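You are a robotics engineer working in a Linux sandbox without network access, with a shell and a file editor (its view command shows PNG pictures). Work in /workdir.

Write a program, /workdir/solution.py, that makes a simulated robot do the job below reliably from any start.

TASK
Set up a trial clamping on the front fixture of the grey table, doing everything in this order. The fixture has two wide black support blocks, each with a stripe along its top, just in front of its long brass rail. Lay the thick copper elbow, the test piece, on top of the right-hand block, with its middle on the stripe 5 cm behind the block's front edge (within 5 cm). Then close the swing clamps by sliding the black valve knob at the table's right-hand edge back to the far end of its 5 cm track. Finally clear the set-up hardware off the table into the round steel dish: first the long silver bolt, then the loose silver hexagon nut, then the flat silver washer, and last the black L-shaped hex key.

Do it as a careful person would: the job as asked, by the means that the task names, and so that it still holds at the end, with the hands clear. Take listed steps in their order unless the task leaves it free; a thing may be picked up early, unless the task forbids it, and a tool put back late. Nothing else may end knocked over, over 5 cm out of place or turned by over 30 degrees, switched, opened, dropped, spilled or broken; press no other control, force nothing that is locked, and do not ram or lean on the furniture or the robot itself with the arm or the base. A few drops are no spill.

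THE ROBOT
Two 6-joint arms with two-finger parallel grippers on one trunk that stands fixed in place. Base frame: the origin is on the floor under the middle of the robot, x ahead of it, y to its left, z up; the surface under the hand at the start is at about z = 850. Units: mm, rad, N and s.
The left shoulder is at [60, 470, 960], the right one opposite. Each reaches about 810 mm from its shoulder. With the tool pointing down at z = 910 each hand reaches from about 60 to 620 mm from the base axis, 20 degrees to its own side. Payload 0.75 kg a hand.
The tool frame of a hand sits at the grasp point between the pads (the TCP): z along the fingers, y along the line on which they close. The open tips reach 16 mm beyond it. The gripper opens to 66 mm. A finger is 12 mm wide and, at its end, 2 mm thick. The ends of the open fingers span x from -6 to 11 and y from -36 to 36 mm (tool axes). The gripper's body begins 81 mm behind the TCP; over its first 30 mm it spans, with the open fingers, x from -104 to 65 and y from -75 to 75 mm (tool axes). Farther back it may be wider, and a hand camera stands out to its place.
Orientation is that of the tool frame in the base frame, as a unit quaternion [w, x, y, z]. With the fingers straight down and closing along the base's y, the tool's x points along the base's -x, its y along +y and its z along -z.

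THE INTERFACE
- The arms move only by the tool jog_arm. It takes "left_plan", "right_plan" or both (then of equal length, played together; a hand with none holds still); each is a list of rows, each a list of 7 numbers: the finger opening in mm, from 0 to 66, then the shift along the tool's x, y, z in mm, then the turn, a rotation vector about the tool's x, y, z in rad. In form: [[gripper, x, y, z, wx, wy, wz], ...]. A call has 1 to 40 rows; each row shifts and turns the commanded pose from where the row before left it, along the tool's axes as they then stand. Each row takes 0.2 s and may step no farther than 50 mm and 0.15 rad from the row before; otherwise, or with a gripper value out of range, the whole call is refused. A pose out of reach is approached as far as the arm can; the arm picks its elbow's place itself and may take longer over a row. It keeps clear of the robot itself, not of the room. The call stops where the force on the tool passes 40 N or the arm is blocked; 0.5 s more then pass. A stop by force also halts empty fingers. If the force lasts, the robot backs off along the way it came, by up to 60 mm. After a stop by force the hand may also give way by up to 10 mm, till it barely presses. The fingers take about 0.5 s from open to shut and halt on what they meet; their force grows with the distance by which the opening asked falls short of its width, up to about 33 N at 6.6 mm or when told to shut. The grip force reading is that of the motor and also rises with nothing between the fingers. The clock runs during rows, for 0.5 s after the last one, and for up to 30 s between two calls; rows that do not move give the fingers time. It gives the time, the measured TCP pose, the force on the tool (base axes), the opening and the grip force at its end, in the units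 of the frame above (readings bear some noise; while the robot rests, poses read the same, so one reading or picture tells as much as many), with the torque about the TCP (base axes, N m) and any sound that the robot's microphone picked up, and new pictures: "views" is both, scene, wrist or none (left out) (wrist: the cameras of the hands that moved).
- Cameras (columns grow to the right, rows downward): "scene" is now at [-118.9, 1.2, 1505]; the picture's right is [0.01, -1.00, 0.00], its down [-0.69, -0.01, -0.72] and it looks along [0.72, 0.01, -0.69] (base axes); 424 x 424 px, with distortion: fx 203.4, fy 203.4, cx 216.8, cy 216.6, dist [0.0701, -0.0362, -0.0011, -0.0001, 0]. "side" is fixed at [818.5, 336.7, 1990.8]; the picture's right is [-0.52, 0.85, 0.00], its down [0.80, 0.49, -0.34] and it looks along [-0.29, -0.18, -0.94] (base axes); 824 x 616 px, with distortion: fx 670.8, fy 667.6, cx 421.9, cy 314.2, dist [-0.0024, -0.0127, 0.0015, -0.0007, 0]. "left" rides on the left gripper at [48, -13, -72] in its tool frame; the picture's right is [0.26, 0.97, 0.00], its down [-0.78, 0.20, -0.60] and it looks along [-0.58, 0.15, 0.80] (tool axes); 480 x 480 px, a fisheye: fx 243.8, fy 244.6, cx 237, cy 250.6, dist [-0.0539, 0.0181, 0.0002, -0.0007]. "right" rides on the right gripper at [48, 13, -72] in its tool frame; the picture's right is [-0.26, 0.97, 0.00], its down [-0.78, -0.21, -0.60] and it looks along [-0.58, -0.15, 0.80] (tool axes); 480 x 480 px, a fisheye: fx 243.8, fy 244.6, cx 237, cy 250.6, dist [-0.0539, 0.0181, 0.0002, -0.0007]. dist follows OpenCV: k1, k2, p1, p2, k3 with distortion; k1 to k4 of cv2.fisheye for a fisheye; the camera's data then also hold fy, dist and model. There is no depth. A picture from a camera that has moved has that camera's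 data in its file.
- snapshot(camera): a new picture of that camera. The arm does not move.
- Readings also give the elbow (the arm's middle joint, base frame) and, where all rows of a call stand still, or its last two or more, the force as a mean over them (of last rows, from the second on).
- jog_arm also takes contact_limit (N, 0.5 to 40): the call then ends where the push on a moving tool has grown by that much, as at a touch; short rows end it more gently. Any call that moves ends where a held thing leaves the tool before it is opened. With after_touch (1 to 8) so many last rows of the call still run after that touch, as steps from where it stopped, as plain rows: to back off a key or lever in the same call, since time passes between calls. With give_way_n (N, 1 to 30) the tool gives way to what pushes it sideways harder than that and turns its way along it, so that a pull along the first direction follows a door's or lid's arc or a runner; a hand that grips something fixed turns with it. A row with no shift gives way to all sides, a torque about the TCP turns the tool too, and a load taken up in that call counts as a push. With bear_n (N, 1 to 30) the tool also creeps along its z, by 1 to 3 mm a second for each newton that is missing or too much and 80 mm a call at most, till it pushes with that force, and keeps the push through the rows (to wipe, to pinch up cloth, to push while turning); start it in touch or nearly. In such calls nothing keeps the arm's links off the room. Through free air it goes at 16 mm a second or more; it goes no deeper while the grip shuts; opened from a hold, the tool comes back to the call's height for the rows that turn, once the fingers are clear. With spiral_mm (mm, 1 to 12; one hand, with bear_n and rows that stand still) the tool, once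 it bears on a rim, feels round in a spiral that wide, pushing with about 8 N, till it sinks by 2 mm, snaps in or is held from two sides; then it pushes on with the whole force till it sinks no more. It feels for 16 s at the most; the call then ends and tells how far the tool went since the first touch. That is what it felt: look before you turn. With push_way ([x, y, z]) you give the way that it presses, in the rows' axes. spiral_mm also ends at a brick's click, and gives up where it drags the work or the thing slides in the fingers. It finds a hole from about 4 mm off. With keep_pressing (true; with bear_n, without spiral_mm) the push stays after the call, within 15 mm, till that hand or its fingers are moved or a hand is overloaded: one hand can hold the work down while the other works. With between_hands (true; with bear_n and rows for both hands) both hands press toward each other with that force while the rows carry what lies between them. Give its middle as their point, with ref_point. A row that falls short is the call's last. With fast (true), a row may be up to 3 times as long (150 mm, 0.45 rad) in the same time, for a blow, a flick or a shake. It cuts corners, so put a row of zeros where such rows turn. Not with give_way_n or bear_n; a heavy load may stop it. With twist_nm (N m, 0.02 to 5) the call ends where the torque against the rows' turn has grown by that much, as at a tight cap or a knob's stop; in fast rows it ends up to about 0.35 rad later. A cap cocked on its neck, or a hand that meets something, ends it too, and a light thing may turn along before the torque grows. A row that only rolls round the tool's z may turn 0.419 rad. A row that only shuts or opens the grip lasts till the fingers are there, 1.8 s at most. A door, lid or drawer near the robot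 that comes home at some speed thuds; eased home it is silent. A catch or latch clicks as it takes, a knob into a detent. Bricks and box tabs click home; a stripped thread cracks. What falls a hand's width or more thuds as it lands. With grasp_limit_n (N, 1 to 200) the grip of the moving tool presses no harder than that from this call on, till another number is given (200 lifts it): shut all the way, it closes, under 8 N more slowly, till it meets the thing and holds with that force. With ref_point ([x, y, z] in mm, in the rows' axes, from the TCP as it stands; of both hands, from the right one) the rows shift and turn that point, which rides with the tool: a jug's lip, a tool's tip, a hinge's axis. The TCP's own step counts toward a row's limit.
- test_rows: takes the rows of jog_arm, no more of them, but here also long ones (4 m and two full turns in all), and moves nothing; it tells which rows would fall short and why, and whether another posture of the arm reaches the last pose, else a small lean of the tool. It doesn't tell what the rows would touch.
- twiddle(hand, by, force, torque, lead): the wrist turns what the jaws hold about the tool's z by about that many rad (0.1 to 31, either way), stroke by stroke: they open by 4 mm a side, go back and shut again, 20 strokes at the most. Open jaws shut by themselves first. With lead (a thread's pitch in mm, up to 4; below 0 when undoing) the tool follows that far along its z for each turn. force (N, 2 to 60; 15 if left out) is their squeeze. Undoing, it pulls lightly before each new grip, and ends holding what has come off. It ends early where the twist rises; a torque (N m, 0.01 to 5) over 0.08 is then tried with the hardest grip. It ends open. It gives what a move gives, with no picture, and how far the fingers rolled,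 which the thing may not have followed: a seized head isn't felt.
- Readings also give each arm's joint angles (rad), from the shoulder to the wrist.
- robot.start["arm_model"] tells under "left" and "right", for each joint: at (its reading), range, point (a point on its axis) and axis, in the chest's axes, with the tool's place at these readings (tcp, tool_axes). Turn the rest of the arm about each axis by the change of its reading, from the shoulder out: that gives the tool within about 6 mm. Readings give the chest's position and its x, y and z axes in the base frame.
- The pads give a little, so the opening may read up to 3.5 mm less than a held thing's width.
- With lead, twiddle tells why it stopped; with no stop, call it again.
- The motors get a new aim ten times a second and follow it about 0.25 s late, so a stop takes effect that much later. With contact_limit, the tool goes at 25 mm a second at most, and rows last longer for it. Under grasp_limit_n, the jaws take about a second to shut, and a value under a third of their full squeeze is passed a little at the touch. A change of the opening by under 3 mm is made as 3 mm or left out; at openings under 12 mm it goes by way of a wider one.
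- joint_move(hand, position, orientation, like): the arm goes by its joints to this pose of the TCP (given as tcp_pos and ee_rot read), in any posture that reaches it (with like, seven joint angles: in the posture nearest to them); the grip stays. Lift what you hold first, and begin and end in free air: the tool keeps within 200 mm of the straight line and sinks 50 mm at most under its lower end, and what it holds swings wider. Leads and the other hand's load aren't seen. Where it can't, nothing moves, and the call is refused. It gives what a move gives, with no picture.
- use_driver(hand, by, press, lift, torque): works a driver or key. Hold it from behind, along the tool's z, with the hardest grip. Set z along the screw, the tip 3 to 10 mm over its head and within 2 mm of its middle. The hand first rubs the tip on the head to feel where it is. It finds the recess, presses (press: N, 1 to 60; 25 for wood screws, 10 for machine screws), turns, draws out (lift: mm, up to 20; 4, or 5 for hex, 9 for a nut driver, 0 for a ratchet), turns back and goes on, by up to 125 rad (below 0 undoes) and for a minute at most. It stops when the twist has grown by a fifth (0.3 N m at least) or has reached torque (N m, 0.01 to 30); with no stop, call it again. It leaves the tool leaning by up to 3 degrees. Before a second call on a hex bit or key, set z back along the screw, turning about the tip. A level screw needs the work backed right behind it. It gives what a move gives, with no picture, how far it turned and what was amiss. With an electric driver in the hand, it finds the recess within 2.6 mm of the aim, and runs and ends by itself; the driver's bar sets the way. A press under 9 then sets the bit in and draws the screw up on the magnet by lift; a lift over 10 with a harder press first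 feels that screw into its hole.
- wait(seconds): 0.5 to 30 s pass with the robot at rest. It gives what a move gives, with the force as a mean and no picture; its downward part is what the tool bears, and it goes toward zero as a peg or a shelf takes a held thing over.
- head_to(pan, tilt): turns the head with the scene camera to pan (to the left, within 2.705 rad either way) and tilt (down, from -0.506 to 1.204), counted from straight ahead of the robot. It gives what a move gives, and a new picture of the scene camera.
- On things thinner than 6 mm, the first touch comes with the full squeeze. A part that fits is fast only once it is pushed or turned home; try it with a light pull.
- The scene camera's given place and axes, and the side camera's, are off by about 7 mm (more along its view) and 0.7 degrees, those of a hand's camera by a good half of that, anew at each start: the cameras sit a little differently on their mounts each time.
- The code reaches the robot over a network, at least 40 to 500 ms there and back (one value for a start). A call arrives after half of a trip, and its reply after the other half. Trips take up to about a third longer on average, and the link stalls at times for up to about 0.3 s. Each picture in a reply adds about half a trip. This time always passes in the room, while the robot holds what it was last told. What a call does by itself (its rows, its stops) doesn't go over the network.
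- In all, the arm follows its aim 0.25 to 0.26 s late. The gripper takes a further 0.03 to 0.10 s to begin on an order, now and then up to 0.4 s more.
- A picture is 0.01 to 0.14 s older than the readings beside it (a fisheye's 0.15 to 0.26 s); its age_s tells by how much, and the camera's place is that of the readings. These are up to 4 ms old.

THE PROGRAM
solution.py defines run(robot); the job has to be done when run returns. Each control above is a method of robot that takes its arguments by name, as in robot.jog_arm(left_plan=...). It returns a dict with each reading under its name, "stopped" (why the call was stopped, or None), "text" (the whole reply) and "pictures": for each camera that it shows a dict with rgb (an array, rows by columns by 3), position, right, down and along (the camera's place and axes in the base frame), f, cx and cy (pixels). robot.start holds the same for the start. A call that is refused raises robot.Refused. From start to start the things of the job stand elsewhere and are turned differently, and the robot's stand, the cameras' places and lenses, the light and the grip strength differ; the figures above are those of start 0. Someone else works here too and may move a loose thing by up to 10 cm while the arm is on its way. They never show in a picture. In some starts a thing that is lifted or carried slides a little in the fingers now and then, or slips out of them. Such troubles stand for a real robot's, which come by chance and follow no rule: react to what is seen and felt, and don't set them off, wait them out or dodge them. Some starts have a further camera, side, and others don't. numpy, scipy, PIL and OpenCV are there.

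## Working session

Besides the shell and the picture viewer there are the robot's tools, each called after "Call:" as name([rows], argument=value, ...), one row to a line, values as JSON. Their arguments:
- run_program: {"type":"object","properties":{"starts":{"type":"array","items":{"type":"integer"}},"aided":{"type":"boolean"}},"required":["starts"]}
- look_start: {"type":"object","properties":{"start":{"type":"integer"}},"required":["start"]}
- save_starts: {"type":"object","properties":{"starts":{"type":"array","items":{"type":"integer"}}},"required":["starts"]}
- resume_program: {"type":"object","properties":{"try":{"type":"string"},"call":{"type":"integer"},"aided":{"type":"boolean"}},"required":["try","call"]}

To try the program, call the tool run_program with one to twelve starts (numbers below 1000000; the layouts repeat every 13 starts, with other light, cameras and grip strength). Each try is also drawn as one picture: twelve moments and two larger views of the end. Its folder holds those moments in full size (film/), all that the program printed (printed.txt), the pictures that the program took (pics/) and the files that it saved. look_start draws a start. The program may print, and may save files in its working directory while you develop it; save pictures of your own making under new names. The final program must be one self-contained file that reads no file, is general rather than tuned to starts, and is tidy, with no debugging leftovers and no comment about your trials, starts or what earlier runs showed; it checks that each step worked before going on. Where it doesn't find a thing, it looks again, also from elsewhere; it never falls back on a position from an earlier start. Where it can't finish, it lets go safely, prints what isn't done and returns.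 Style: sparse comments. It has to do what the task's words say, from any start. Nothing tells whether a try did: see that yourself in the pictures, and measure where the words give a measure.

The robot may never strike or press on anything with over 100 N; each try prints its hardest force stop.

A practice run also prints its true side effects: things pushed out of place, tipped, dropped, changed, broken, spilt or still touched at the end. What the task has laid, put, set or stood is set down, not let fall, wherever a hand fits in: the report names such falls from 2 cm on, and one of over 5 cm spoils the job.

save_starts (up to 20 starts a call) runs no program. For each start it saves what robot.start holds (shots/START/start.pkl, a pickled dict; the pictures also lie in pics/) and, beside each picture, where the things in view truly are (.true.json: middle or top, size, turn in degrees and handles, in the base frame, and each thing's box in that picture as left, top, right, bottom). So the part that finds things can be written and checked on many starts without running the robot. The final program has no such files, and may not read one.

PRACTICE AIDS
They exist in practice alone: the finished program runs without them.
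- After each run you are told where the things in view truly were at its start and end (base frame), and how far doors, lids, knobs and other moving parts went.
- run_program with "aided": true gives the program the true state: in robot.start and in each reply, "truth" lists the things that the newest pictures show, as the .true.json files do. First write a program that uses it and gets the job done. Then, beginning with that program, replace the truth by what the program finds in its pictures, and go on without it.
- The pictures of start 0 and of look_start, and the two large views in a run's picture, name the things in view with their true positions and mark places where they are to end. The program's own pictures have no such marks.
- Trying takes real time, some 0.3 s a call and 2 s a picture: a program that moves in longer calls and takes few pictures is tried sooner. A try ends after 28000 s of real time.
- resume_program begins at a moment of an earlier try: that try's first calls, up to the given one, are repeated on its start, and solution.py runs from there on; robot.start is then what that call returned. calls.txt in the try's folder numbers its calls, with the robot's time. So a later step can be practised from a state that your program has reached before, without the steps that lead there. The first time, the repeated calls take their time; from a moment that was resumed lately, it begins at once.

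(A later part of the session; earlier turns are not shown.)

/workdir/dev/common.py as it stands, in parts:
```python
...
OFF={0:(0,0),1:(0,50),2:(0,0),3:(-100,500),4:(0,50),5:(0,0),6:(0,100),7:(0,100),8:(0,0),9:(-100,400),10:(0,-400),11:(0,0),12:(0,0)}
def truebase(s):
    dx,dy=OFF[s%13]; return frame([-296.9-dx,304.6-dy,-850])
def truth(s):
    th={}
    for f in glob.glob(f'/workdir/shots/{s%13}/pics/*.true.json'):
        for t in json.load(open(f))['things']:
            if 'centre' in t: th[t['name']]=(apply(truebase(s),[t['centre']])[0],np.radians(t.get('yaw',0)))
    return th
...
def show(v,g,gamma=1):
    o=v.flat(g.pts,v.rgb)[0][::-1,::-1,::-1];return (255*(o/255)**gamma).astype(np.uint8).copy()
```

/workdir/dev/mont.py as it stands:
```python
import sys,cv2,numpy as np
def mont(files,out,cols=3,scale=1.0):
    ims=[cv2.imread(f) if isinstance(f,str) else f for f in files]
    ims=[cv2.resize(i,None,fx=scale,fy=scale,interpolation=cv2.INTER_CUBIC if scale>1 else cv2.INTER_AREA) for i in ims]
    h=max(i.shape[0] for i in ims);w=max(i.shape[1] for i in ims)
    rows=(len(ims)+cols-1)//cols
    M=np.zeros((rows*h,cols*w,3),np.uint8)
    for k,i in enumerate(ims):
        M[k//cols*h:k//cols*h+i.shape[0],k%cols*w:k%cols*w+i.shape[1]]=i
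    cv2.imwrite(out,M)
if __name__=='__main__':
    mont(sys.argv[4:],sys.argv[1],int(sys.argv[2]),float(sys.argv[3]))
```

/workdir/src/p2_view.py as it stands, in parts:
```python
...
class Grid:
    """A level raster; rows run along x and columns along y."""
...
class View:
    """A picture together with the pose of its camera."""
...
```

```bash
cd /workdir; cat src/p1_geom.py src/p2_view.py src/p3_map.py; cat dev/common.py; cat dev/kin.py
```

```text
"""Trial clamping: lay the elbow on the block, close the clamps, clear the hardware into the dish.

All planning is done in the table's frame (mm): origin at the front right corner of its top,
x to the back, y to the left, z up. Hand pictures are aligned with a map of the table top that
is built during the run, which tells where the soft arms truly are.
"""
import itertools

import cv2
import numpy as np
from scipy.optimize import least_squares
from scipy.spatial.transform import Rotation

UP = np.array([0.0, 0.0, 1.0])
DOWN = np.diag([-1.0, 1.0, -1.0])


class Trouble(Exception):
    """A step that cannot be carried out as planned."""


# ---------------------------------------------------------------- geometry

def rot(v):
    return Rotation.from_rotvec(v).as_matrix()


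def rotvec(R):
    return Rotation.from_matrix(R).as_rotvec()


def rz(a):
    return rot(np.multiply.outer(a, UP))


def ry(a):
    return rot(np.multiply.outer(a, [0.0, 1.0, 0.0]))


def frame(p=(0, 0, 0), R=np.eye(3)):
    T = np.zeros(np.broadcast_shapes(np.shape(p)[:-1], np.shape(R)[:-2]) + (4, 4))
    T[..., :3, :3], T[..., :3, 3], T[..., 3, 3] = R, p, 1
    return T


def apply(T, pts):
    return np.asarray(pts, float) @ np.swapaxes(T[..., :3, :3], -1, -2) + T[..., None, :3, 3]


def shifted(T, d):
    T = T.copy()
    T[..., :3, 3] += d
    return T


def blend(A, B, s):
    """Poses at the fractions s of the straight way from A to B."""
    s = np.asarray(s, float)[..., None]
    return frame(A[:3, 3] + s * (B[:3, 3] - A[:3, 3]), A[:3, :3] @ rot(s * rotvec(A[:3, :3].T @ B[:3, :3])))


def gap(A, B):
    return np.linalg.norm(A[:3, 3] - B[:3, 3]), np.linalg.norm(rotvec(A[:3, :3].T @ B[:3, :3]))


def pointing(heading, lean):
    """Tool orientation with the fingers down, swung by lean towards the heading."""
    return rz(heading) @ ry(-np.asarray(lean)) @ DOWN


def corners(*spans):
    return np.array(list(itertools.product(*spans)), float)


def circle(r, z=0.0, n=24):
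    a = np.arange(n) * 2 * np.pi / n
    return np.c_[r * np.cos(a), r * np.sin(a), np.full(n, z)]


# ---------------------------------------------------------------- pictures

# One finger in the tool frame, y counted outwards from its gripping face.
FINGER = np.array([[7.6, 0, 16], [-2.5, 0, 16], [7.6, 1.5, 16], [-2.5, 1.5, 16], [18, 6, -38], [19, 22, -38],
                   [-29, 8, -54], [-29, 28, -54], [27, 6, -50], [27, 26, -50], [27, 7, -58], [27, 27, -58],
                   [20, 9, -70], [20, 32, -70], [-29, 9, -70], [-29, 32, -70]], float)


def on_finger(pts, side, opening):
    return np.asarray(pts, float) * [1, side, 1] + [0, side * opening / 2, 0]


def blur(img, sigma):
    return cv2.GaussianBlur(img, (0, 0), sigma)


class Grid:
    """A level raster; rows run along x and columns along y."""

    def __init__(self, x0, x1, y0, y1, res, z=0.0):
        self.origin, self.res, self.z = np.array([x0, y0], float), res, z
        x, y = np.meshgrid(np.arange(x0, x1, res), np.arange(y0, y1, res), indexing="ij")
        self.pts = np.dstack([x, y, np.full(x.shape, z)]).astype(np.float32)

    @classmethod
    def around(cls, xy, reach, res, z=0.0):
        return cls(xy[0] - reach, xy[0] + reach, xy[1] - reach, xy[1] + reach, res, z)


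class View:
    """A picture together with the pose of its camera."""

    def __init__(self, pic, base):
        self.pic = pic
        u, _, v = np.linalg.svd(np.array([pic["right"], pic["down"], pic["along"]], float).T)
        self.pose = base @ frame(pic["position"], u @ v)
        self.rgb = np.asarray(pic["rgb"], np.float32)
        self.grey = np.log(self.rgb.mean(2) + 12)
        self.free = np.ones(self.grey.shape, np.uint8)
        self.hand = None

    @property
    def eye(self):
        return self.pose[:3, 3]

    def pixels(self, pts, pose=None):
        pose = self.pose if pose is None else pose
        x, y, z = np.moveaxis((pts - pose[:3, 3]) @ pose[:3, :3], -1, 0)
        pic, k = self.pic, self.pic["dist"]
        if pic["model"] == "fisheye":
            r = np.hypot(x, y) + 1e-6
            a = np.arctan2(r, z)
            s = a * a
            scale = a * (1 + s * (k[0] + s * (k[1] + s * (k[2] + s * k[3])))) / r
            x, y, seen = x * scale, y * scale, a < 1.08
        else:
            x, y = x / np.maximum(z, 1), y / np.maximum(z, 1)
            s = x * x + y * y
            scale, seen = 1 + s * (k[0] + s * (k[1] + s * k[4])), s < 2.0
            x, y = (x * scale + 2 * k[2] * x * y + k[3] * (s + 2 * x * x),
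                    y * scale + 2 * k[3] * x * y + k[2] * (s + 2 * y * y))
        return np.stack([pic["f"] * x + pic["cx"], pic["fy"] * y + pic["cy"]], -1), seen

    def sample(self, img, pts, pose=None):
        uv = self.pixels(pts, pose)[0].astype(np.float32)
        return cv2.remap(img, uv[..., 0], uv[..., 1], cv2.INTER_LINEAR, borderMode=cv2.BORDER_REPLICATE)

    def flat(self, pts, img=None, free=None):
        """The picture at a raster of points, and which of them it shows."""
        uv, seen = self.pixels(pts)
        u, v = uv[..., 0].astype(np.float32), uv[..., 1].astype(np.float32)
        seen = seen & (cv2.remap(self.free if free is None else free, u, v, cv2.INTER_NEAREST) > 0)
        return cv2.remap(self.grey if img is None else img, u, v, cv2.INTER_LINEAR), seen

    def cover(self, mask, pts, margin=3):
        """Blanks the outline of a convex body in mask."""
        s = np.linspace(0, 1, 7)[:, None, None, None]
        uv, seen = self.pixels((s * pts + (1 - s) * pts[:, None]).reshape(-1, 3))
        if seen.any():
            hull = cv2.convexHull(np.clip(uv, -500, 1500).astype(np.int32))
            cv2.fillConvexPoly(mask, hull, 0)
            cv2.polylines(mask, [hull], True, 0, 2 * margin)

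    def hide_hand(self, tool, opening):
        for side in (-1, 1):
            for part in (FINGER[:8], FINGER[4:]):
                self.cover(self.free, apply(tool, on_finger(part, side, opening)), 4)
        self.free[int(0.88 * len(self.free)):] = 0

    def footprint(self, pts):
        """How many mm of a level surface one pixel covers at these points."""
        d = np.linalg.norm(pts - self.eye, axis=-1)
        return d / self.pic["f"] * np.sqrt(d / np.maximum(self.eye[2] - pts[..., 2], 1))


# ---------------------------------------------------------------- map of the table top

class TableMap:
    """The stains of the table top at three scales, merged from the views so far."""

    SCALES = (6.0, 3.0, 1.5)
    AREA = (0, 312, 0, 1215)

    def __init__(self):
        self.grids = [Grid(*self.AREA, res) for res in self.SCALES]
        self.total = [np.zeros(g.pts.shape[:2], np.float32) for g in self.grids]
        self.weight = [np.zeros(g.pts.shape[:2], np.float32) for g in self.grids]

    @staticmethod
    def pattern(view, pts, res, free):
        """Band-passed top view with even contrast, and how far each cell can be trusted."""
        size = view.footprint(pts)
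        img, seen = view.flat(pts, blur(view.grey, float(np.clip(0.4 * res / size.min(), 0.4, 6))), free)
        steep = view.eye[2] / np.linalg.norm(pts - view.eye, axis=-1)
        on_top = (pts[..., 0] > 8) & (pts[..., 1] > 8) & (pts[..., 0] < 303) & (pts[..., 1] < 1205)
        mask = (seen & on_top & (steep > 0.35)).astype(np.float32)

        def mean(a, sigma):
            return blur(a * mask, sigma) / (blur(mask, sigma) + 1e-4)

        band = mean(img, 0.9) - mean(img, 3.5)
        band /= np.sqrt(mean(band * band, 4) + 0.012 ** 2)
        inner = np.clip(2.5 * blur(mask, 2) - 1.5, 0, 1) * mask
        return band * mask, (inner / (1 + (size / res) ** 2)).astype(np.float32)

    def add(self, view, free):
        for g, total, weight in zip(self.grids, self.total, self.weight):
            band, trust = self.pattern(view, g.pts, g.res, free)
            total += band * trust ** 2
            weight += trust ** 2

    def reference(self, level, view):
        g = self.grids[level]
        middle = view.eye[1] + view.eye[2] * view.pose[1, 2]
        reach = 1.9 * view.eye[2] + 40
        cols = slice(*np.clip((np.array([middle - reach, middle + reach]) / g.res).astype(int), 0, None))
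        weight = self.weight[level][:, cols]
        return g.pts[:, cols], self.total[level][:, cols] / (weight + 1e-6), np.sqrt(np.minimum(weight, 1))

    def slide(self, view, free, reach):
        """Moves the camera level with the table to where its picture fits best."""
        res = self.SCALES[0]
        pts, ref, known = self.reference(0, view)
        n = int(reach / res) + 1
        x0, y0 = pts[0, 0, :2] - n * res
        wide = Grid(x0, x0 + (len(pts) + 2 * n - 0.5) * res, y0, y0 + (pts.shape[1] + 2 * n - 0.5) * res, res)
        band, trust = self.pattern(view, wide.pts, res, free)
        fit = cv2.matchTemplate(band * trust, ref * known, cv2.TM_CCORR)
        view.pose[:2, 3] -= (np.array(np.unravel_index(fit.argmax(), fit.shape)) - n) * res

    def align(self, view, mask_for, reach):
        """Corrects the view's pose; returns the correlation and the area (cm2) it rests on."""
        start = view.pose.copy()
        prior = 1 / np.array([reach] * 3 + [reach / 400] * 3) ** 2
        self.slide(view, mask_for(view), reach)
        match = area = 0.0
        for level, res in enumerate(self.SCALES):
            pts, ref, known = self.reference(level, view)
            free = mask_for(view)
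            for _ in range(12):
                band, trust = self.pattern(view, pts, res, free)
                w = trust * known
                use = w > 0.01
                if use.sum() < 60:
                    return 0.0, 0.0
                gx, gy = (g[use] for g in np.gradient(band, res))
                rx, ry_ = (g[use] for g in np.gradient(ref, res))
                w, a, b, ray = w[use], band[use], ref[use], pts[use] - view.eye

                def motion(gx, gy):
                    g = np.c_[gx, gy, -(gx * ray[:, 0] + gy * ray[:, 1]) / ray[:, 2]]
                    return np.c_[g, np.cross(ray, g)]

                match = np.sum(w * a * b) / np.sqrt(np.sum(w * a * a) * np.sum(w * b * b))
                area = use.sum() * res * res / 100
                w = w / (1 + (a - b) ** 2) / 12
                J, K = motion((gx + rx) / 2, (gy + ry_) / 2), motion(rx, ry_)
                moved = np.r_[view.eye - start[:3, 3], rotvec(view.pose[:3, :3] @ start[:3, :3].T)]
                step = np.linalg.solve(J.T @ (J * w[:, None]) + np.diag(prior), K.T @ (w * (a - b)) - prior * moved)
                view.pose = frame(view.eye + step[:3], rot(step[3:]) @ view.pose[:3, :3])
                if np.linalg.norm(step * [1, 1, 1, 200, 200, 200]) < 0.06 * res:
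                    break
        return match, area
import sys,glob,pickle,json,time,os
sys.path.insert(0,'/workdir/dev')
from mont import mont
exec(''.join(open(f).read() for f in sorted(glob.glob('/workdir/src/p*.py'))))
np.set_printoptions(precision=1,suppress=True,linewidth=200)
OFF={0:(0,0),1:(0,50),2:(0,0),3:(-100,500),4:(0,50),5:(0,0),6:(0,100),7:(0,100),8:(0,0),9:(-100,400),10:(0,-400),11:(0,0),12:(0,0)}
def truebase(s):
    dx,dy=OFF[s%13]; return frame([-296.9-dx,304.6-dy,-850])
def truth(s):
    th={}
    for f in glob.glob(f'/workdir/shots/{s%13}/pics/*.true.json'):
        for t in json.load(open(f))['things']:
            if 'centre' in t: th[t['name']]=(apply(truebase(s),[t['centre']])[0],np.radians(t.get('yaw',0)))
    return th
class MapView:
    """offline map posing as a view"""
    def __init__(s):
        s.grey=np.log(cv2.imread('/workdir/dev/map1.png').astype(np.float32).mean(2)+12); s.eye=np.array([150,600,1e5])
    def footprint(s,p): return np.full(p.shape[:2],1.)
    def flat(s,p,img,free): return cv2.remap(img,1305-p[...,1],605-p[...,0],cv2.INTER_LINEAR),~(((p[...,0]>250)&((p[...,1]<255)|((p[...,1]>875)&(p[...,1]<1035))))|((abs(p[...,0]-127)<18)&(p[...,1]>870)&(p[...,1]<1100)))
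def truemap():
    m=TableMap();m.add(MapView(),None);return m
def toolpose(r,h):
    w,x,y,z=r[h+'_ee_rot'];return frame(r[h+'_tcp_pos'],Rotation.from_quat([x,y,z,w]).as_matrix())
def masker(s):
    th=truth(s)
    def f(v):
        m=v.free.copy()
        v.cover(m,np.r_[circle(80,42,12),circle(75,0,12)]+th['screw dish'][0]*[1,1,0])
        for n,r,h in (('copper elbow',38,25),('bolt',34,17),('nut',12,8)): v.cover(m,np.r_[circle(r,h,8),circle(r,0,8)]+th[n][0]*[1,1,0])
        v.cover(m,corners((252,400),(5,100),(0,50)));v.cover(m,corners((255,315),(885,1020),(0,110)))
        return m
    return f
def show(v,g,gamma=1):
    o=v.flat(g.pts,v.rgb)[0][::-1,::-1,::-1];return (255*(o/255)**gamma).astype(np.uint8).copy()
import numpy as np, cv2
from scipy.spatial.transform import Rotation as Rot
def rotv(v): return cv2.Rodrigues(np.asarray(v,float))[0]
def logr(R): return Rot.from_matrix(R).as_rotvec()
def quat2R(q): return Rot.from_quat([q[1],q[2],q[3],q[0]]).as_matrix()
def R2quat(R):
    x,y,z,w=Rot.from_matrix(R).as_quat(); return [float(w),float(x),float(y),float(z)]
DOWN=np.diag([-1.,1,-1])
class Kin:
    def __init__(s,start,hand):
        m=start['arm_model'][hand]
        s.idx=[0,1,3,4,5,6]
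        s.at=np.array(m['at'])[s.idx]; s.range=np.array(m['range'])[s.idx]
        c=np.array(start['chest position'])
        s.pt=np.array(m['point'])[s.idx]+c; s.ax=np.array(m['axis'])[s.idx]
        s.ax/=np.linalg.norm(s.ax,axis=1)[:,None]
        s.tcp=np.array(m['tcp'])+c; s.R0=np.array(m['tool_axes']).T
    def fk(s,q,jac=False):
        R=np.eye(3);t=np.zeros(3);A=[];P=[]
        for i in range(6):
            A.append(R@s.ax[i]);P.append(R@s.pt[i]+t)
            Ri=rotv(s.ax[i]*(q[i]-s.at[i]))
            t=t+R@(s.pt[i]-Ri@s.pt[i]);R=R@Ri
        p=R@s.tcp+t
        if jac:
            A=np.array(A);P=np.array(P)
            return p,R@s.R0,np.vstack([np.cross(A,p-P).T,A.T])
        return p,R@s.R0
def project(pic,P,pose=None):
    pos,R=pose if pose else campose(pic)
    X=(np.asarray(P,float)-pos)@R
    d=pic['dist']
    if pic['model']=='fisheye':
        r=np.hypot(X[...,0],X[...,1])+1e-9;th=np.arctan2(r,X[...,2]);t2=th*th
        k=th*(1+t2*(d[0]+t2*(d[1]+t2*(d[2]+t2*d[3]))))/r
        x,y=X[...,0]*k,X[...,1]*k
        ok=th<1.2
    else:
        z=np.maximum(X[...,2],1e-3);a,b=X[...,0]/z,X[...,1]/z;r2=a*a+b*b
        ok=r2<2.3
        k=1+r2*(d[0]+r2*(d[1]+r2*d[4]))
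        x=a*k+2*d[2]*a*b+d[3]*(r2+2*a*a);y=b*k+d[2]*(r2+2*b*b)+2*d[3]*a*b
    uv=np.stack([pic['f']*x+pic['cx'],pic['fy']*y+pic['cy']],-1)
    uv[~ok]=-1000
    return uv
def campose(pic):
    R=np.array([pic['right'],pic['down'],pic['along']],float).T
    u,_,v=np.linalg.svd(R)
    return np.array(pic['position'],float),u@v
def rays(pic,uv):
    uv=np.asarray(uv,float).reshape(-1,1,2)
    K=np.array([[pic['f'],0,pic['cx']],[0,pic['fy'],pic['cy']],[0,0,1]])
    if pic['model']=='fisheye': n=cv2.fisheye.undistortPoints(uv,K,np.array(pic['dist'],float))
    else: n=cv2.undistortPoints(uv,K,np.array(pic['dist'],float))
    v=np.c_[n.reshape(-1,2),np.ones(len(n))]
    return v/np.linalg.norm(v,axis=1)[:,None]
def ortho(pic,x0,x1,y0,y1,res,z=850,pose=None):
    xs=np.arange(x1,x0,-res);ys=np.arange(y1,y0,-res)
    P=np.stack(list(np.meshgrid(xs,ys,indexing='ij'))+[np.full((len(xs),len(ys)),z)],-1)
    uv=project(pic,P,pose).astype(np.float32)
    return cv2.remap(pic['rgb'],uv[...,0],uv[...,1],cv2.INTER_CUBIC)
def tool(az,tilt,roll=0):
    return rotv([0,0,az])@rotv([0,-tilt,0])@DOWN@rotv([0,0,roll])
def Rz(a): return rotv([0,0,a])
def Ry(a): return rotv([0,a,0])
def ik(hand,p,R):
    """ideal geometry; angles about +z,+y,+y,+z,+y,+z"""
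    S=np.array([60,470 if hand=='left' else -470,960.])
    w=np.asarray(p)-200*R[:,2]-S
    az=np.arctan2(w[1],w[0]);r=np.hypot(w[0],w[1]);d=np.linalg.norm(w)
    L1=np.hypot(60,300);L2=300;off=np.arctan2(60,300)
    if d>L1+L2 or d<50: return None
    bend=np.arccos((d*d-L1*L1-L2*L2)/(2*L1*L2))
    a1=np.arctan2(r,w[2])-np.arctan2(L2*np.sin(bend),L1+L2*np.cos(bend))
    M=(Rz(az)@Ry(a1+bend)).T@R
    return np.array([az,a1-off,bend+off,np.arctan2(M[1,2],M[0,2]),np.arccos(M[2,2]),np.arctan2(M[2,1],-M[2,0])])
def fk(hand,q):
    S=np.array([60,470 if hand=='left' else -470,960.])
    A=Rz(q[0])@Ry(q[1]);B=A@Ry(q[2]);R=B@Rz(q[3])@Ry(q[4])@Rz(q[5])
    return S+A@[60,0,300]+B@[0,0,300]+R@[0,0,200],R
def joints(r,hand):
    q=np.array(r[hand+'_joint angles'])[[0,1,3,4,5,6]]
    return q*([-1,1,1,-1,1,-1] if hand=='left' else 1)
OFF={0:(0,0),1:(0,50),2:(0,0),3:(-100,500),4:(0,50),5:(0,0),6:(0,100),7:(0,100),8:(0,0),9:(-100,400),10:(0,-400),11:(0,0),12:(0,0)}
```

View /workdir/start0/pics/000_side.png

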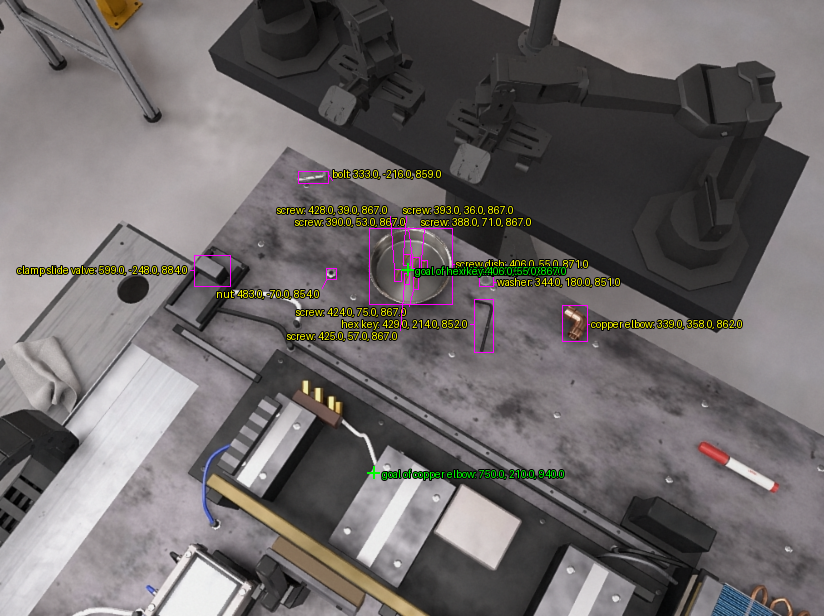

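View /workdir/start0/pics/000_scene.png

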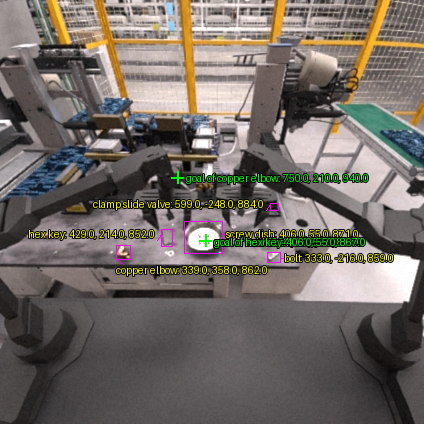

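```bash
cd /workdir; cat solution.py; cat dev/crops.py dev/meas.py dev/mont.py; python -c "
exec(open('dev/common.py').read())
for s in range(13):
    th=truth(s)
    print(s,OFF[s],{k:(v[0][:2].round().astype(int).tolist(),int(np.degrees(v[1]))) for k,v in th.items()})
"
```

```text
import numpy as np, cv2
from scipy.spatial.transform import Rotation as Rot
def rotv(v): return cv2.Rodrigues(np.asarray(v,float))[0]
def logr(R): return Rot.from_matrix(R).as_rotvec()
def quat2R(q): return Rot.from_quat([q[1],q[2],q[3],q[0]]).as_matrix()
def R2quat(R):
    x,y,z,w=Rot.from_matrix(R).as_quat(); return [float(w),float(x),float(y),float(z)]
DOWN=np.diag([-1.,1,-1])
class Kin:
    def __init__(s,start,hand):
        m=start['arm_model'][hand]
        s.idx=[0,1,3,4,5,6]
        s.at=np.array(m['at'])[s.idx]; s.range=np.array(m['range'])[s.idx]
        c=np.array(start['chest position'])
        s.pt=np.array(m['point'])[s.idx]+c; s.ax=np.array(m['axis'])[s.idx]
        s.ax/=np.linalg.norm(s.ax,axis=1)[:,None]
        s.tcp=np.array(m['tcp'])+c; s.R0=np.array(m['tool_axes']).T
    def fk(s,q,jac=False):
        R=np.eye(3);t=np.zeros(3);A=[];P=[]
        for i in range(6):
            A.append(R@s.ax[i]);P.append(R@s.pt[i]+t)
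            Ri=rotv(s.ax[i]*(q[i]-s.at[i]))
            t=t+R@(s.pt[i]-Ri@s.pt[i]);R=R@Ri
        p=R@s.tcp+t
        if jac:
            A=np.array(A);P=np.array(P)
            return p,R@s.R0,np.vstack([np.cross(A,p-P).T,A.T])
        return p,R@s.R0
def project(pic,P,pose=None):
    pos,R=pose if pose else campose(pic)
    X=(np.asarray(P,float)-pos)@R
    d=pic['dist']
    if pic['model']=='fisheye':
        r=np.hypot(X[...,0],X[...,1])+1e-9;th=np.arctan2(r,X[...,2]);t2=th*th
        k=th*(1+t2*(d[0]+t2*(d[1]+t2*(d[2]+t2*d[3]))))/r
        x,y=X[...,0]*k,X[...,1]*k
        ok=th<1.2
    else:
        z=np.maximum(X[...,2],1e-3);a,b=X[...,0]/z,X[...,1]/z;r2=a*a+b*b
        ok=r2<2.3
        k=1+r2*(d[0]+r2*(d[1]+r2*d[4]))
        x=a*k+2*d[2]*a*b+d[3]*(r2+2*a*a);y=b*k+d[2]*(r2+2*b*b)+2*d[3]*a*b
    uv=np.stack([pic['f']*x+pic['cx'],pic['fy']*y+pic['cy']],-1)
    uv[~ok]=-1000
    return uv
def campose(pic):
    R=np.array([pic['right'],pic['down'],pic['along']],float).T
    u,_,v=np.linalg.svd(R)
    return np.array(pic['position'],float),u@v
def rays(pic,uv):
    uv=np.asarray(uv,float).reshape(-1,1,2)
    K=np.array([[pic['f'],0,pic['cx']],[0,pic['fy'],pic['cy']],[0,0,1]])
    if pic['model']=='fisheye': n=cv2.fisheye.undistortPoints(uv,K,np.array(pic['dist'],float))
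    else: n=cv2.undistortPoints(uv,K,np.array(pic['dist'],float))
    v=np.c_[n.reshape(-1,2),np.ones(len(n))]
    return v/np.linalg.norm(v,axis=1)[:,None]
def ortho(pic,x0,x1,y0,y1,res,z=850,pose=None):
    xs=np.arange(x1,x0,-res);ys=np.arange(y1,y0,-res)
    P=np.stack(list(np.meshgrid(xs,ys,indexing='ij'))+[np.full((len(xs),len(ys)),z)],-1)
    uv=project(pic,P,pose).astype(np.float32)
    return cv2.remap(pic['rgb'],uv[...,0],uv[...,1],cv2.INTER_CUBIC)
def tool(az,tilt,roll=0):
    return rotv([0,0,az])@rotv([0,-tilt,0])@DOWN@rotv([0,0,roll])
def Rz(a): return rotv([0,0,a])
def Ry(a): return rotv([0,a,0])
def ik(hand,p,R):
    """ideal geometry; angles about +z,+y,+y,+z,+y,+z"""
    S=np.array([60,470 if hand=='left' else -470,960.])
    w=np.asarray(p)-200*R[:,2]-S
    az=np.arctan2(w[1],w[0]);r=np.hypot(w[0],w[1]);d=np.linalg.norm(w)
    L1=np.hypot(60,300);L2=300;off=np.arctan2(60,300)
    if d>L1+L2 or d<50: return None
    bend=np.arccos((d*d-L1*L1-L2*L2)/(2*L1*L2))
    a1=np.arctan2(r,w[2])-np.arctan2(L2*np.sin(bend),L1+L2*np.cos(bend))
    M=(Rz(az)@Ry(a1+bend)).T@R
    return np.array([az,a1-off,bend+off,np.arctan2(M[1,2],M[0,2]),np.arccos(M[2,2]),np.arctan2(M[2,1],-M[2,0])])
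def fk(hand,q):
    S=np.array([60,470 if hand=='left' else -470,960.])
    A=Rz(q[0])@Ry(q[1]);B=A@Ry(q[2]);R=B@Rz(q[3])@Ry(q[4])@Rz(q[5])
    return S+A@[60,0,300]+B@[0,0,300]+R@[0,0,200],R
def joints(r,hand):
    q=np.array(r[hand+'_joint angles'])[[0,1,3,4,5,6]]
    return q*([-1,1,1,-1,1,-1] if hand=='left' else 1)
OFF={0:(0,0),1:(0,50),2:(0,0),3:(-100,500),4:(0,50),5:(0,0),6:(0,100),7:(0,100),8:(0,0),9:(-100,400),10:(0,-400),11:(0,0),12:(0,0)}

import pickle
def run(robot):
    log=[('start',None,robot.start,None)]
    cmd={}
    def call(n,**k):
        r=getattr(robot,n)(**k)
        log.append((n,k,r,dict(cmd)))
        if r['stopped']: print(n,r['stopped'])
        return r
    def jm(h,p,R):
        cmd[h]=(np.array(p,float),R)
        return call('joint_move',hand=h,position=list(map(float,p)),orientation=R2quat(R))
    def jog(h,p,R,g,step=30,views='none',still=0,**kw):
        p0,R0=cmd[h];w=logr(R0.T@R);p=np.array(p,float)
        n=int(max(np.linalg.norm(p-p0)/step,np.linalg.norm(w)/.14))+1
        rows=[];Rc=R0
        for i in range(n):
            rows.append([g,*map(float,Rc.T@(p-p0)/n),*map(float,w/n)]);Rc=Rc@rotv(w/n)
        cmd[h]=(p,R)
        return call('jog_arm',**{h+'_plan':rows+[[g,0,0,0,0,0,0]]*still},views=views,**kw)
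    jm('right',[230,-560,1120],tool(-.5,0))
    h='left';R=tool(-.4,0)
    jm(h,[450,300,1000],R)
    for p in ([450,300,950],[450,300,1000],[450,300,950],[450,330,950],[450,300,950],[480,300,950],[450,300,950]):
        jog(h,p,R,66,views='wrist'); call('snapshot',camera=h)
    for a in (.3,0,-.3,0):
        jog(h,p,R@Rz(a),66,still=1); call('snapshot',camera=h)
    for a in (.3,0,-.3,0):
        jog(h,p,R@Ry(a),66,still=1); call('snapshot',camera=h)
    for a in (.3,0,-.3,0):
        jog(h,p,R@rotv([a,0,0]),66,still=1); call('snapshot',camera=h)
    for z in (900,880,872,868,864,860,856,852,848,870,900):
        r=jog(h,[450,300,z],R,40,10,still=1); call('snapshot',camera=h);print(z,r['left_tcp_pos'],r['left_ft_force'])
    jog(h,[450,300,1000],R,66)
    for p,R in (([520,270,1080],tool(-.35,.3)),([600,250,1080],tool(-.35,.5)),([600,320,1080],tool(-.1,.5)),([690,235,1030],tool(-.35,.8)),([725,220,990],tool(-.35,.85)),([520,470,1080],tool(0,.3)),([450,650,1050],tool(.3,.2))):
        jm(h,p,R); call('snapshot',camera=h)
    jm(h,[230,560,1120],tool(.5,0))
    h='right'
    for p,R in (([480,-200,1030],tool(.4,.1)),([540,-280,990],tool(.2,.3)),([560,-180,990],tool(.4,.4)),([540,-248,940],tool(0,.5)),([560,0,1060],tool(.6,.8)),([400,20,1000],tool(.9,.5))):
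        jm(h,p,R); call('snapshot',camera=h)
    pickle.dump(log,open('log.pkl','wb'))
exec(open('/workdir/dev/common.py').read())
data=pickle.load(open('/workdir/dev/reg1.pkl','rb'))
logs={s:pickle.load(open(f'/workdir/runs/003_start{s}/log.pkl','rb')) for s in (1,3,4,8,10,19)}
views=[]
for s,i,h,pose,p0,q in data:
    if q[0]<.6: continue
    r=logs[s][i][2];B=truebase(s);v=View(r['pictures'][h],B);v.hide_hand(B@toolpose(r,h),r[h+'_opening']);v.pose=pose;views.append((s,v))
def crop(v,c,yaw,reach,res,z):
    g=Grid.around((0,0),reach,res,z);P=apply(frame([c[0],c[1],0],rz(yaw)),g.pts.reshape(-1,3)).reshape(g.pts.shape)
    o,seen=v.flat(P,v.rgb);return o[::-1,::-1,::-1].astype(np.uint8).copy(),seen
if __name__=='__main__':
  rows=[]
  for n,reach,z in(('washer',20,2.5),('nut',20,8),('bolt',40,7),('hex key',60,2.5),('copper elbow',40,12),('screw dish',90,12)):
    L=[]
    for s,v in views:
        c,yaw=truth(s)[n];o,seen=crop(v,c,yaw,reach,reach/55,z);o=o[:110,:110]
        if seen[25:85,25:85].mean()>.97 and v.footprint(c)<1.5: L.append(o)
    L=[L[int(k)] for k in np.linspace(0,len(L)-1,30 if n!='screw dish' else 15)];rows+=L
  mont(rows,'/workdir/v/a.png',15)
exec(open('/workdir/dev/common.py').read())
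V={}
for k,(pic,pose) in pickle.load(open('/workdir/dev/v13.pkl','rb')).items():
    V[k]=View(pic,np.eye(4));V[k].pose=pose
def grid(v,x0,x1,y0,y1,res,z,step=20):
    g=Grid(x0,x1,y0,y1,res,z);o=show(v,g,.6);H,W=o.shape[:2]
    for x in range(-(-x0//step)*step,x1,step):
        r=int(H-1-(x-x0)/res);o[r,::6]=(0,255,0);cv2.putText(o,str(x),(0,r-2),0,.4,(0,0,255))
    for y in range(-(-y0//step)*step,y1,step):
        c=int(W-1-(y-y0)/res);o[::6,c]=(0,255,0);cv2.putText(o,str(y),(c+2,10),0,.4,(0,0,255))
    return o
if __name__=='__main__':
    mont([grid(V[k],235,415,-10,130,.35,z) for z in(48,10) for k in(80,82,84,86)],'/workdir/v/a.png',4)
import sys,cv2,numpy as np
def mont(files,out,cols=3,scale=1.0):
    ims=[cv2.imread(f) if isinstance(f,str) else f for f in files]
    ims=[cv2.resize(i,None,fx=scale,fy=scale,interpolation=cv2.INTER_CUBIC if scale>1 else cv2.INTER_AREA) for i in ims]
    h=max(i.shape[0] for i in ims);w=max(i.shape[1] for i in ims)
    rows=(len(ims)+cols-1)//cols
    M=np.zeros((rows*h,cols*w,3),np.uint8)
    for k,i in enumerate(ims):
        M[k//cols*h:k//cols*h+i.shape[0],k%cols*w:k%cols*w+i.shape[1]]=i
    cv2.imwrite(out,M)
if __name__=='__main__':
    mont(sys.argv[4:],sys.argv[1],int(sys.argv[2]),float(sys.argv[3]))
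0 (0, 0) {'copper elbow': ([42, 663], 177), 'clamp slide valve': ([302, 57], 0), 'bolt': ([36, 89], -52), 'screw dish': ([109, 360], 6), 'nut': ([186, 235], 89), 'washer': ([47, 485], 143), 'hex key': ([132, 519], -163), 'screw': ([131, 344], 10)}
1 (0, 50) {'copper elbow': ([223, 554], 154), 'clamp slide valve': ([302, 57], 0), 'bolt': ([67, 130], 78), 'screw dish': ([180, 212], 3), 'nut': ([242, 64], -133), 'washer': ([184, 384], -71), 'hex key': ([230, 364], 79), 'screw': ([199, 231], 23)}
2 (0, 0) {'copper elbow': ([219, 625], 147), 'clamp slide valve': ([302, 57], 0), 'bolt': ([113, 105], 72), 'screw dish': ([93, 341], -90), 'nut': ([155, 186], -132), 'washer': ([238, 474], -32), 'hex key': ([35, 505], 26), 'screw': ([111, 321], -70)}
3 (-100, 500) {'copper elbow': ([195, 644], 71), 'clamp slide valve': ([302, 57], 0), 'bolt': ([104, 141], 81), 'screw dish': ([61, 356], 177), 'nut': ([194, 176], -119), 'washer': ([180, 552], -116), 'hex key': ([104, 523], 104), 'screw': ([41, 375], -179)}
4 (0, 50) {'copper elbow': ([159, 633], 142), 'clamp slide valve': ([302, 57], 0), 'bolt': ([145, 85], 158), 'screw dish': ([171, 273], 27), 'nut': ([144, 28], 170), 'washer': ([117, 438], 162), 'hex key': ([36, 443], 124), 'screw': ([197, 266], 31)}
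5 (0, 0) {'copper elbow': ([114, 617], 70), 'clamp slide valve': ([302, 57], 0), 'bolt': ([110, 55], -66), 'screw dish': ([187, 265], 173), 'nut': ([98, 143], -162), 'washer': ([124, 405], 104), 'hex key': ([49, 419], 168), 'screw': ([204, 281], 173)}
6 (0, 100) {'copper elbow': ([59, 594], 171), 'clamp slide valve': ([302, 57], 0), 'bolt': ([12, 151], 105), 'screw dish': ([110, 384], 91), 'nut': ([74, 269], -80), 'washer': ([233, 504], -40), 'hex key': ([152, 565], -5), 'screw': ([92, 367], 107)}
7 (0, 100) {'copper elbow': ([169, 537], -9), 'clamp slide valve': ([302, 57], 0), 'bolt': ([177, 113], -180), 'screw dish': ([139, 236], 99), 'nut': ([186, 19], 74), 'washer': ([99, 349], 93), 'hex key': ([101, 423], 128), 'screw': ([159, 224], 99)}
8 (0, 0) {'copper elbow': ([61, 700], 103), 'clamp slide valve': ([302, 57], 0), 'bolt': ([144, 200], -155), 'screw dish': ([97, 440], 0), 'nut': ([175, 123], -152), 'washer': ([127, 532], -12), 'hex key': ([102, 603], 121), 'screw': ([117, 458], 20)}
9 (-100, 400) {'copper elbow': ([19, 701], -17), 'clamp slide valve': ([302, 57], 0), 'bolt': ([118, 100], 90), 'screw dish': ([133, 323], 5), 'nut': ([175, 174], -90), 'washer': ([167, 569], -29), 'hex key': ([67, 443], -170), 'screw': ([115, 340], 21)}
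10 (0, -400) {'copper elbow': ([107, 560], -73), 'clamp slide valve': ([302, 57], 0), 'bolt': ([58, 53], -162), 'screw dish': ([93, 278], -90), 'nut': ([125, 179], 89), 'washer': ([251, 415], 163), 'hex key': ([158, 447], -84), 'screw': ([111, 294], -74), 'marker pen': ([126, 940], -90)}
11 (0, 0) {'copper elbow': ([149, 668], 106), 'clamp slide valve': ([302, 57], 0), 'bolt': ([81, 175], -29), 'screw dish': ([192, 309], -76), 'nut': ([165, 48], -138), 'washer': ([207, 453], 170), 'hex key': ([68, 581], 71), 'screw': ([214, 294], -56)}
12 (0, 0) {'copper elbow': ([84, 655], -46), 'clamp slide valve': ([302, 57], 0), 'bolt': ([165, 128], -88), 'screw dish': ([126, 294], -94), 'nut': ([120, 158], -159), 'washer': ([219, 499], 131), 'hex key': ([65, 417], -167), 'screw': ([109, 311], -94)}
```

```bash
cd /workdir; cat > dev/sc0.py <<'E'
exec(open('/workdir/dev/common.py').read())
scenes=[]
for s in (1,3,4,8,10,19):
    log=pickle.load(open(f'/workdir/runs/003_start{s}/log.pkl','rb'))
    for e in log:
        if e[0]=='head_to': scenes.append((s,e[2]['pictures']['scene'])); print(s,e[1])
pickle.dump(scenes,open('/workdir/dev/scenes.pkl','wb'))
L=[]
for s,p in scenes:
    v=View(p,truebase(s)); L.append(show(v,Grid(-80,680,-120,1300,2.0),.8))
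mont(L,'/workdir/v/a.png',2)
E
python dev/sc0.py
```

```text
1 {'pan': 0.25732371497108864, 'tilt': 0.8}
3 {'pan': 0.9063009277001397, 'tilt': 0.8}
4 {'pan': 0.25732371497108864, 'tilt': 0.8}
8 {'pan': 0.17367119834157382, 'tilt': 0.8}
10 {'pan': -0.4844779290370232, 'tilt': 0.8}
19 {'pan': 0.33745606922778154, 'tilt': 0.8}
```

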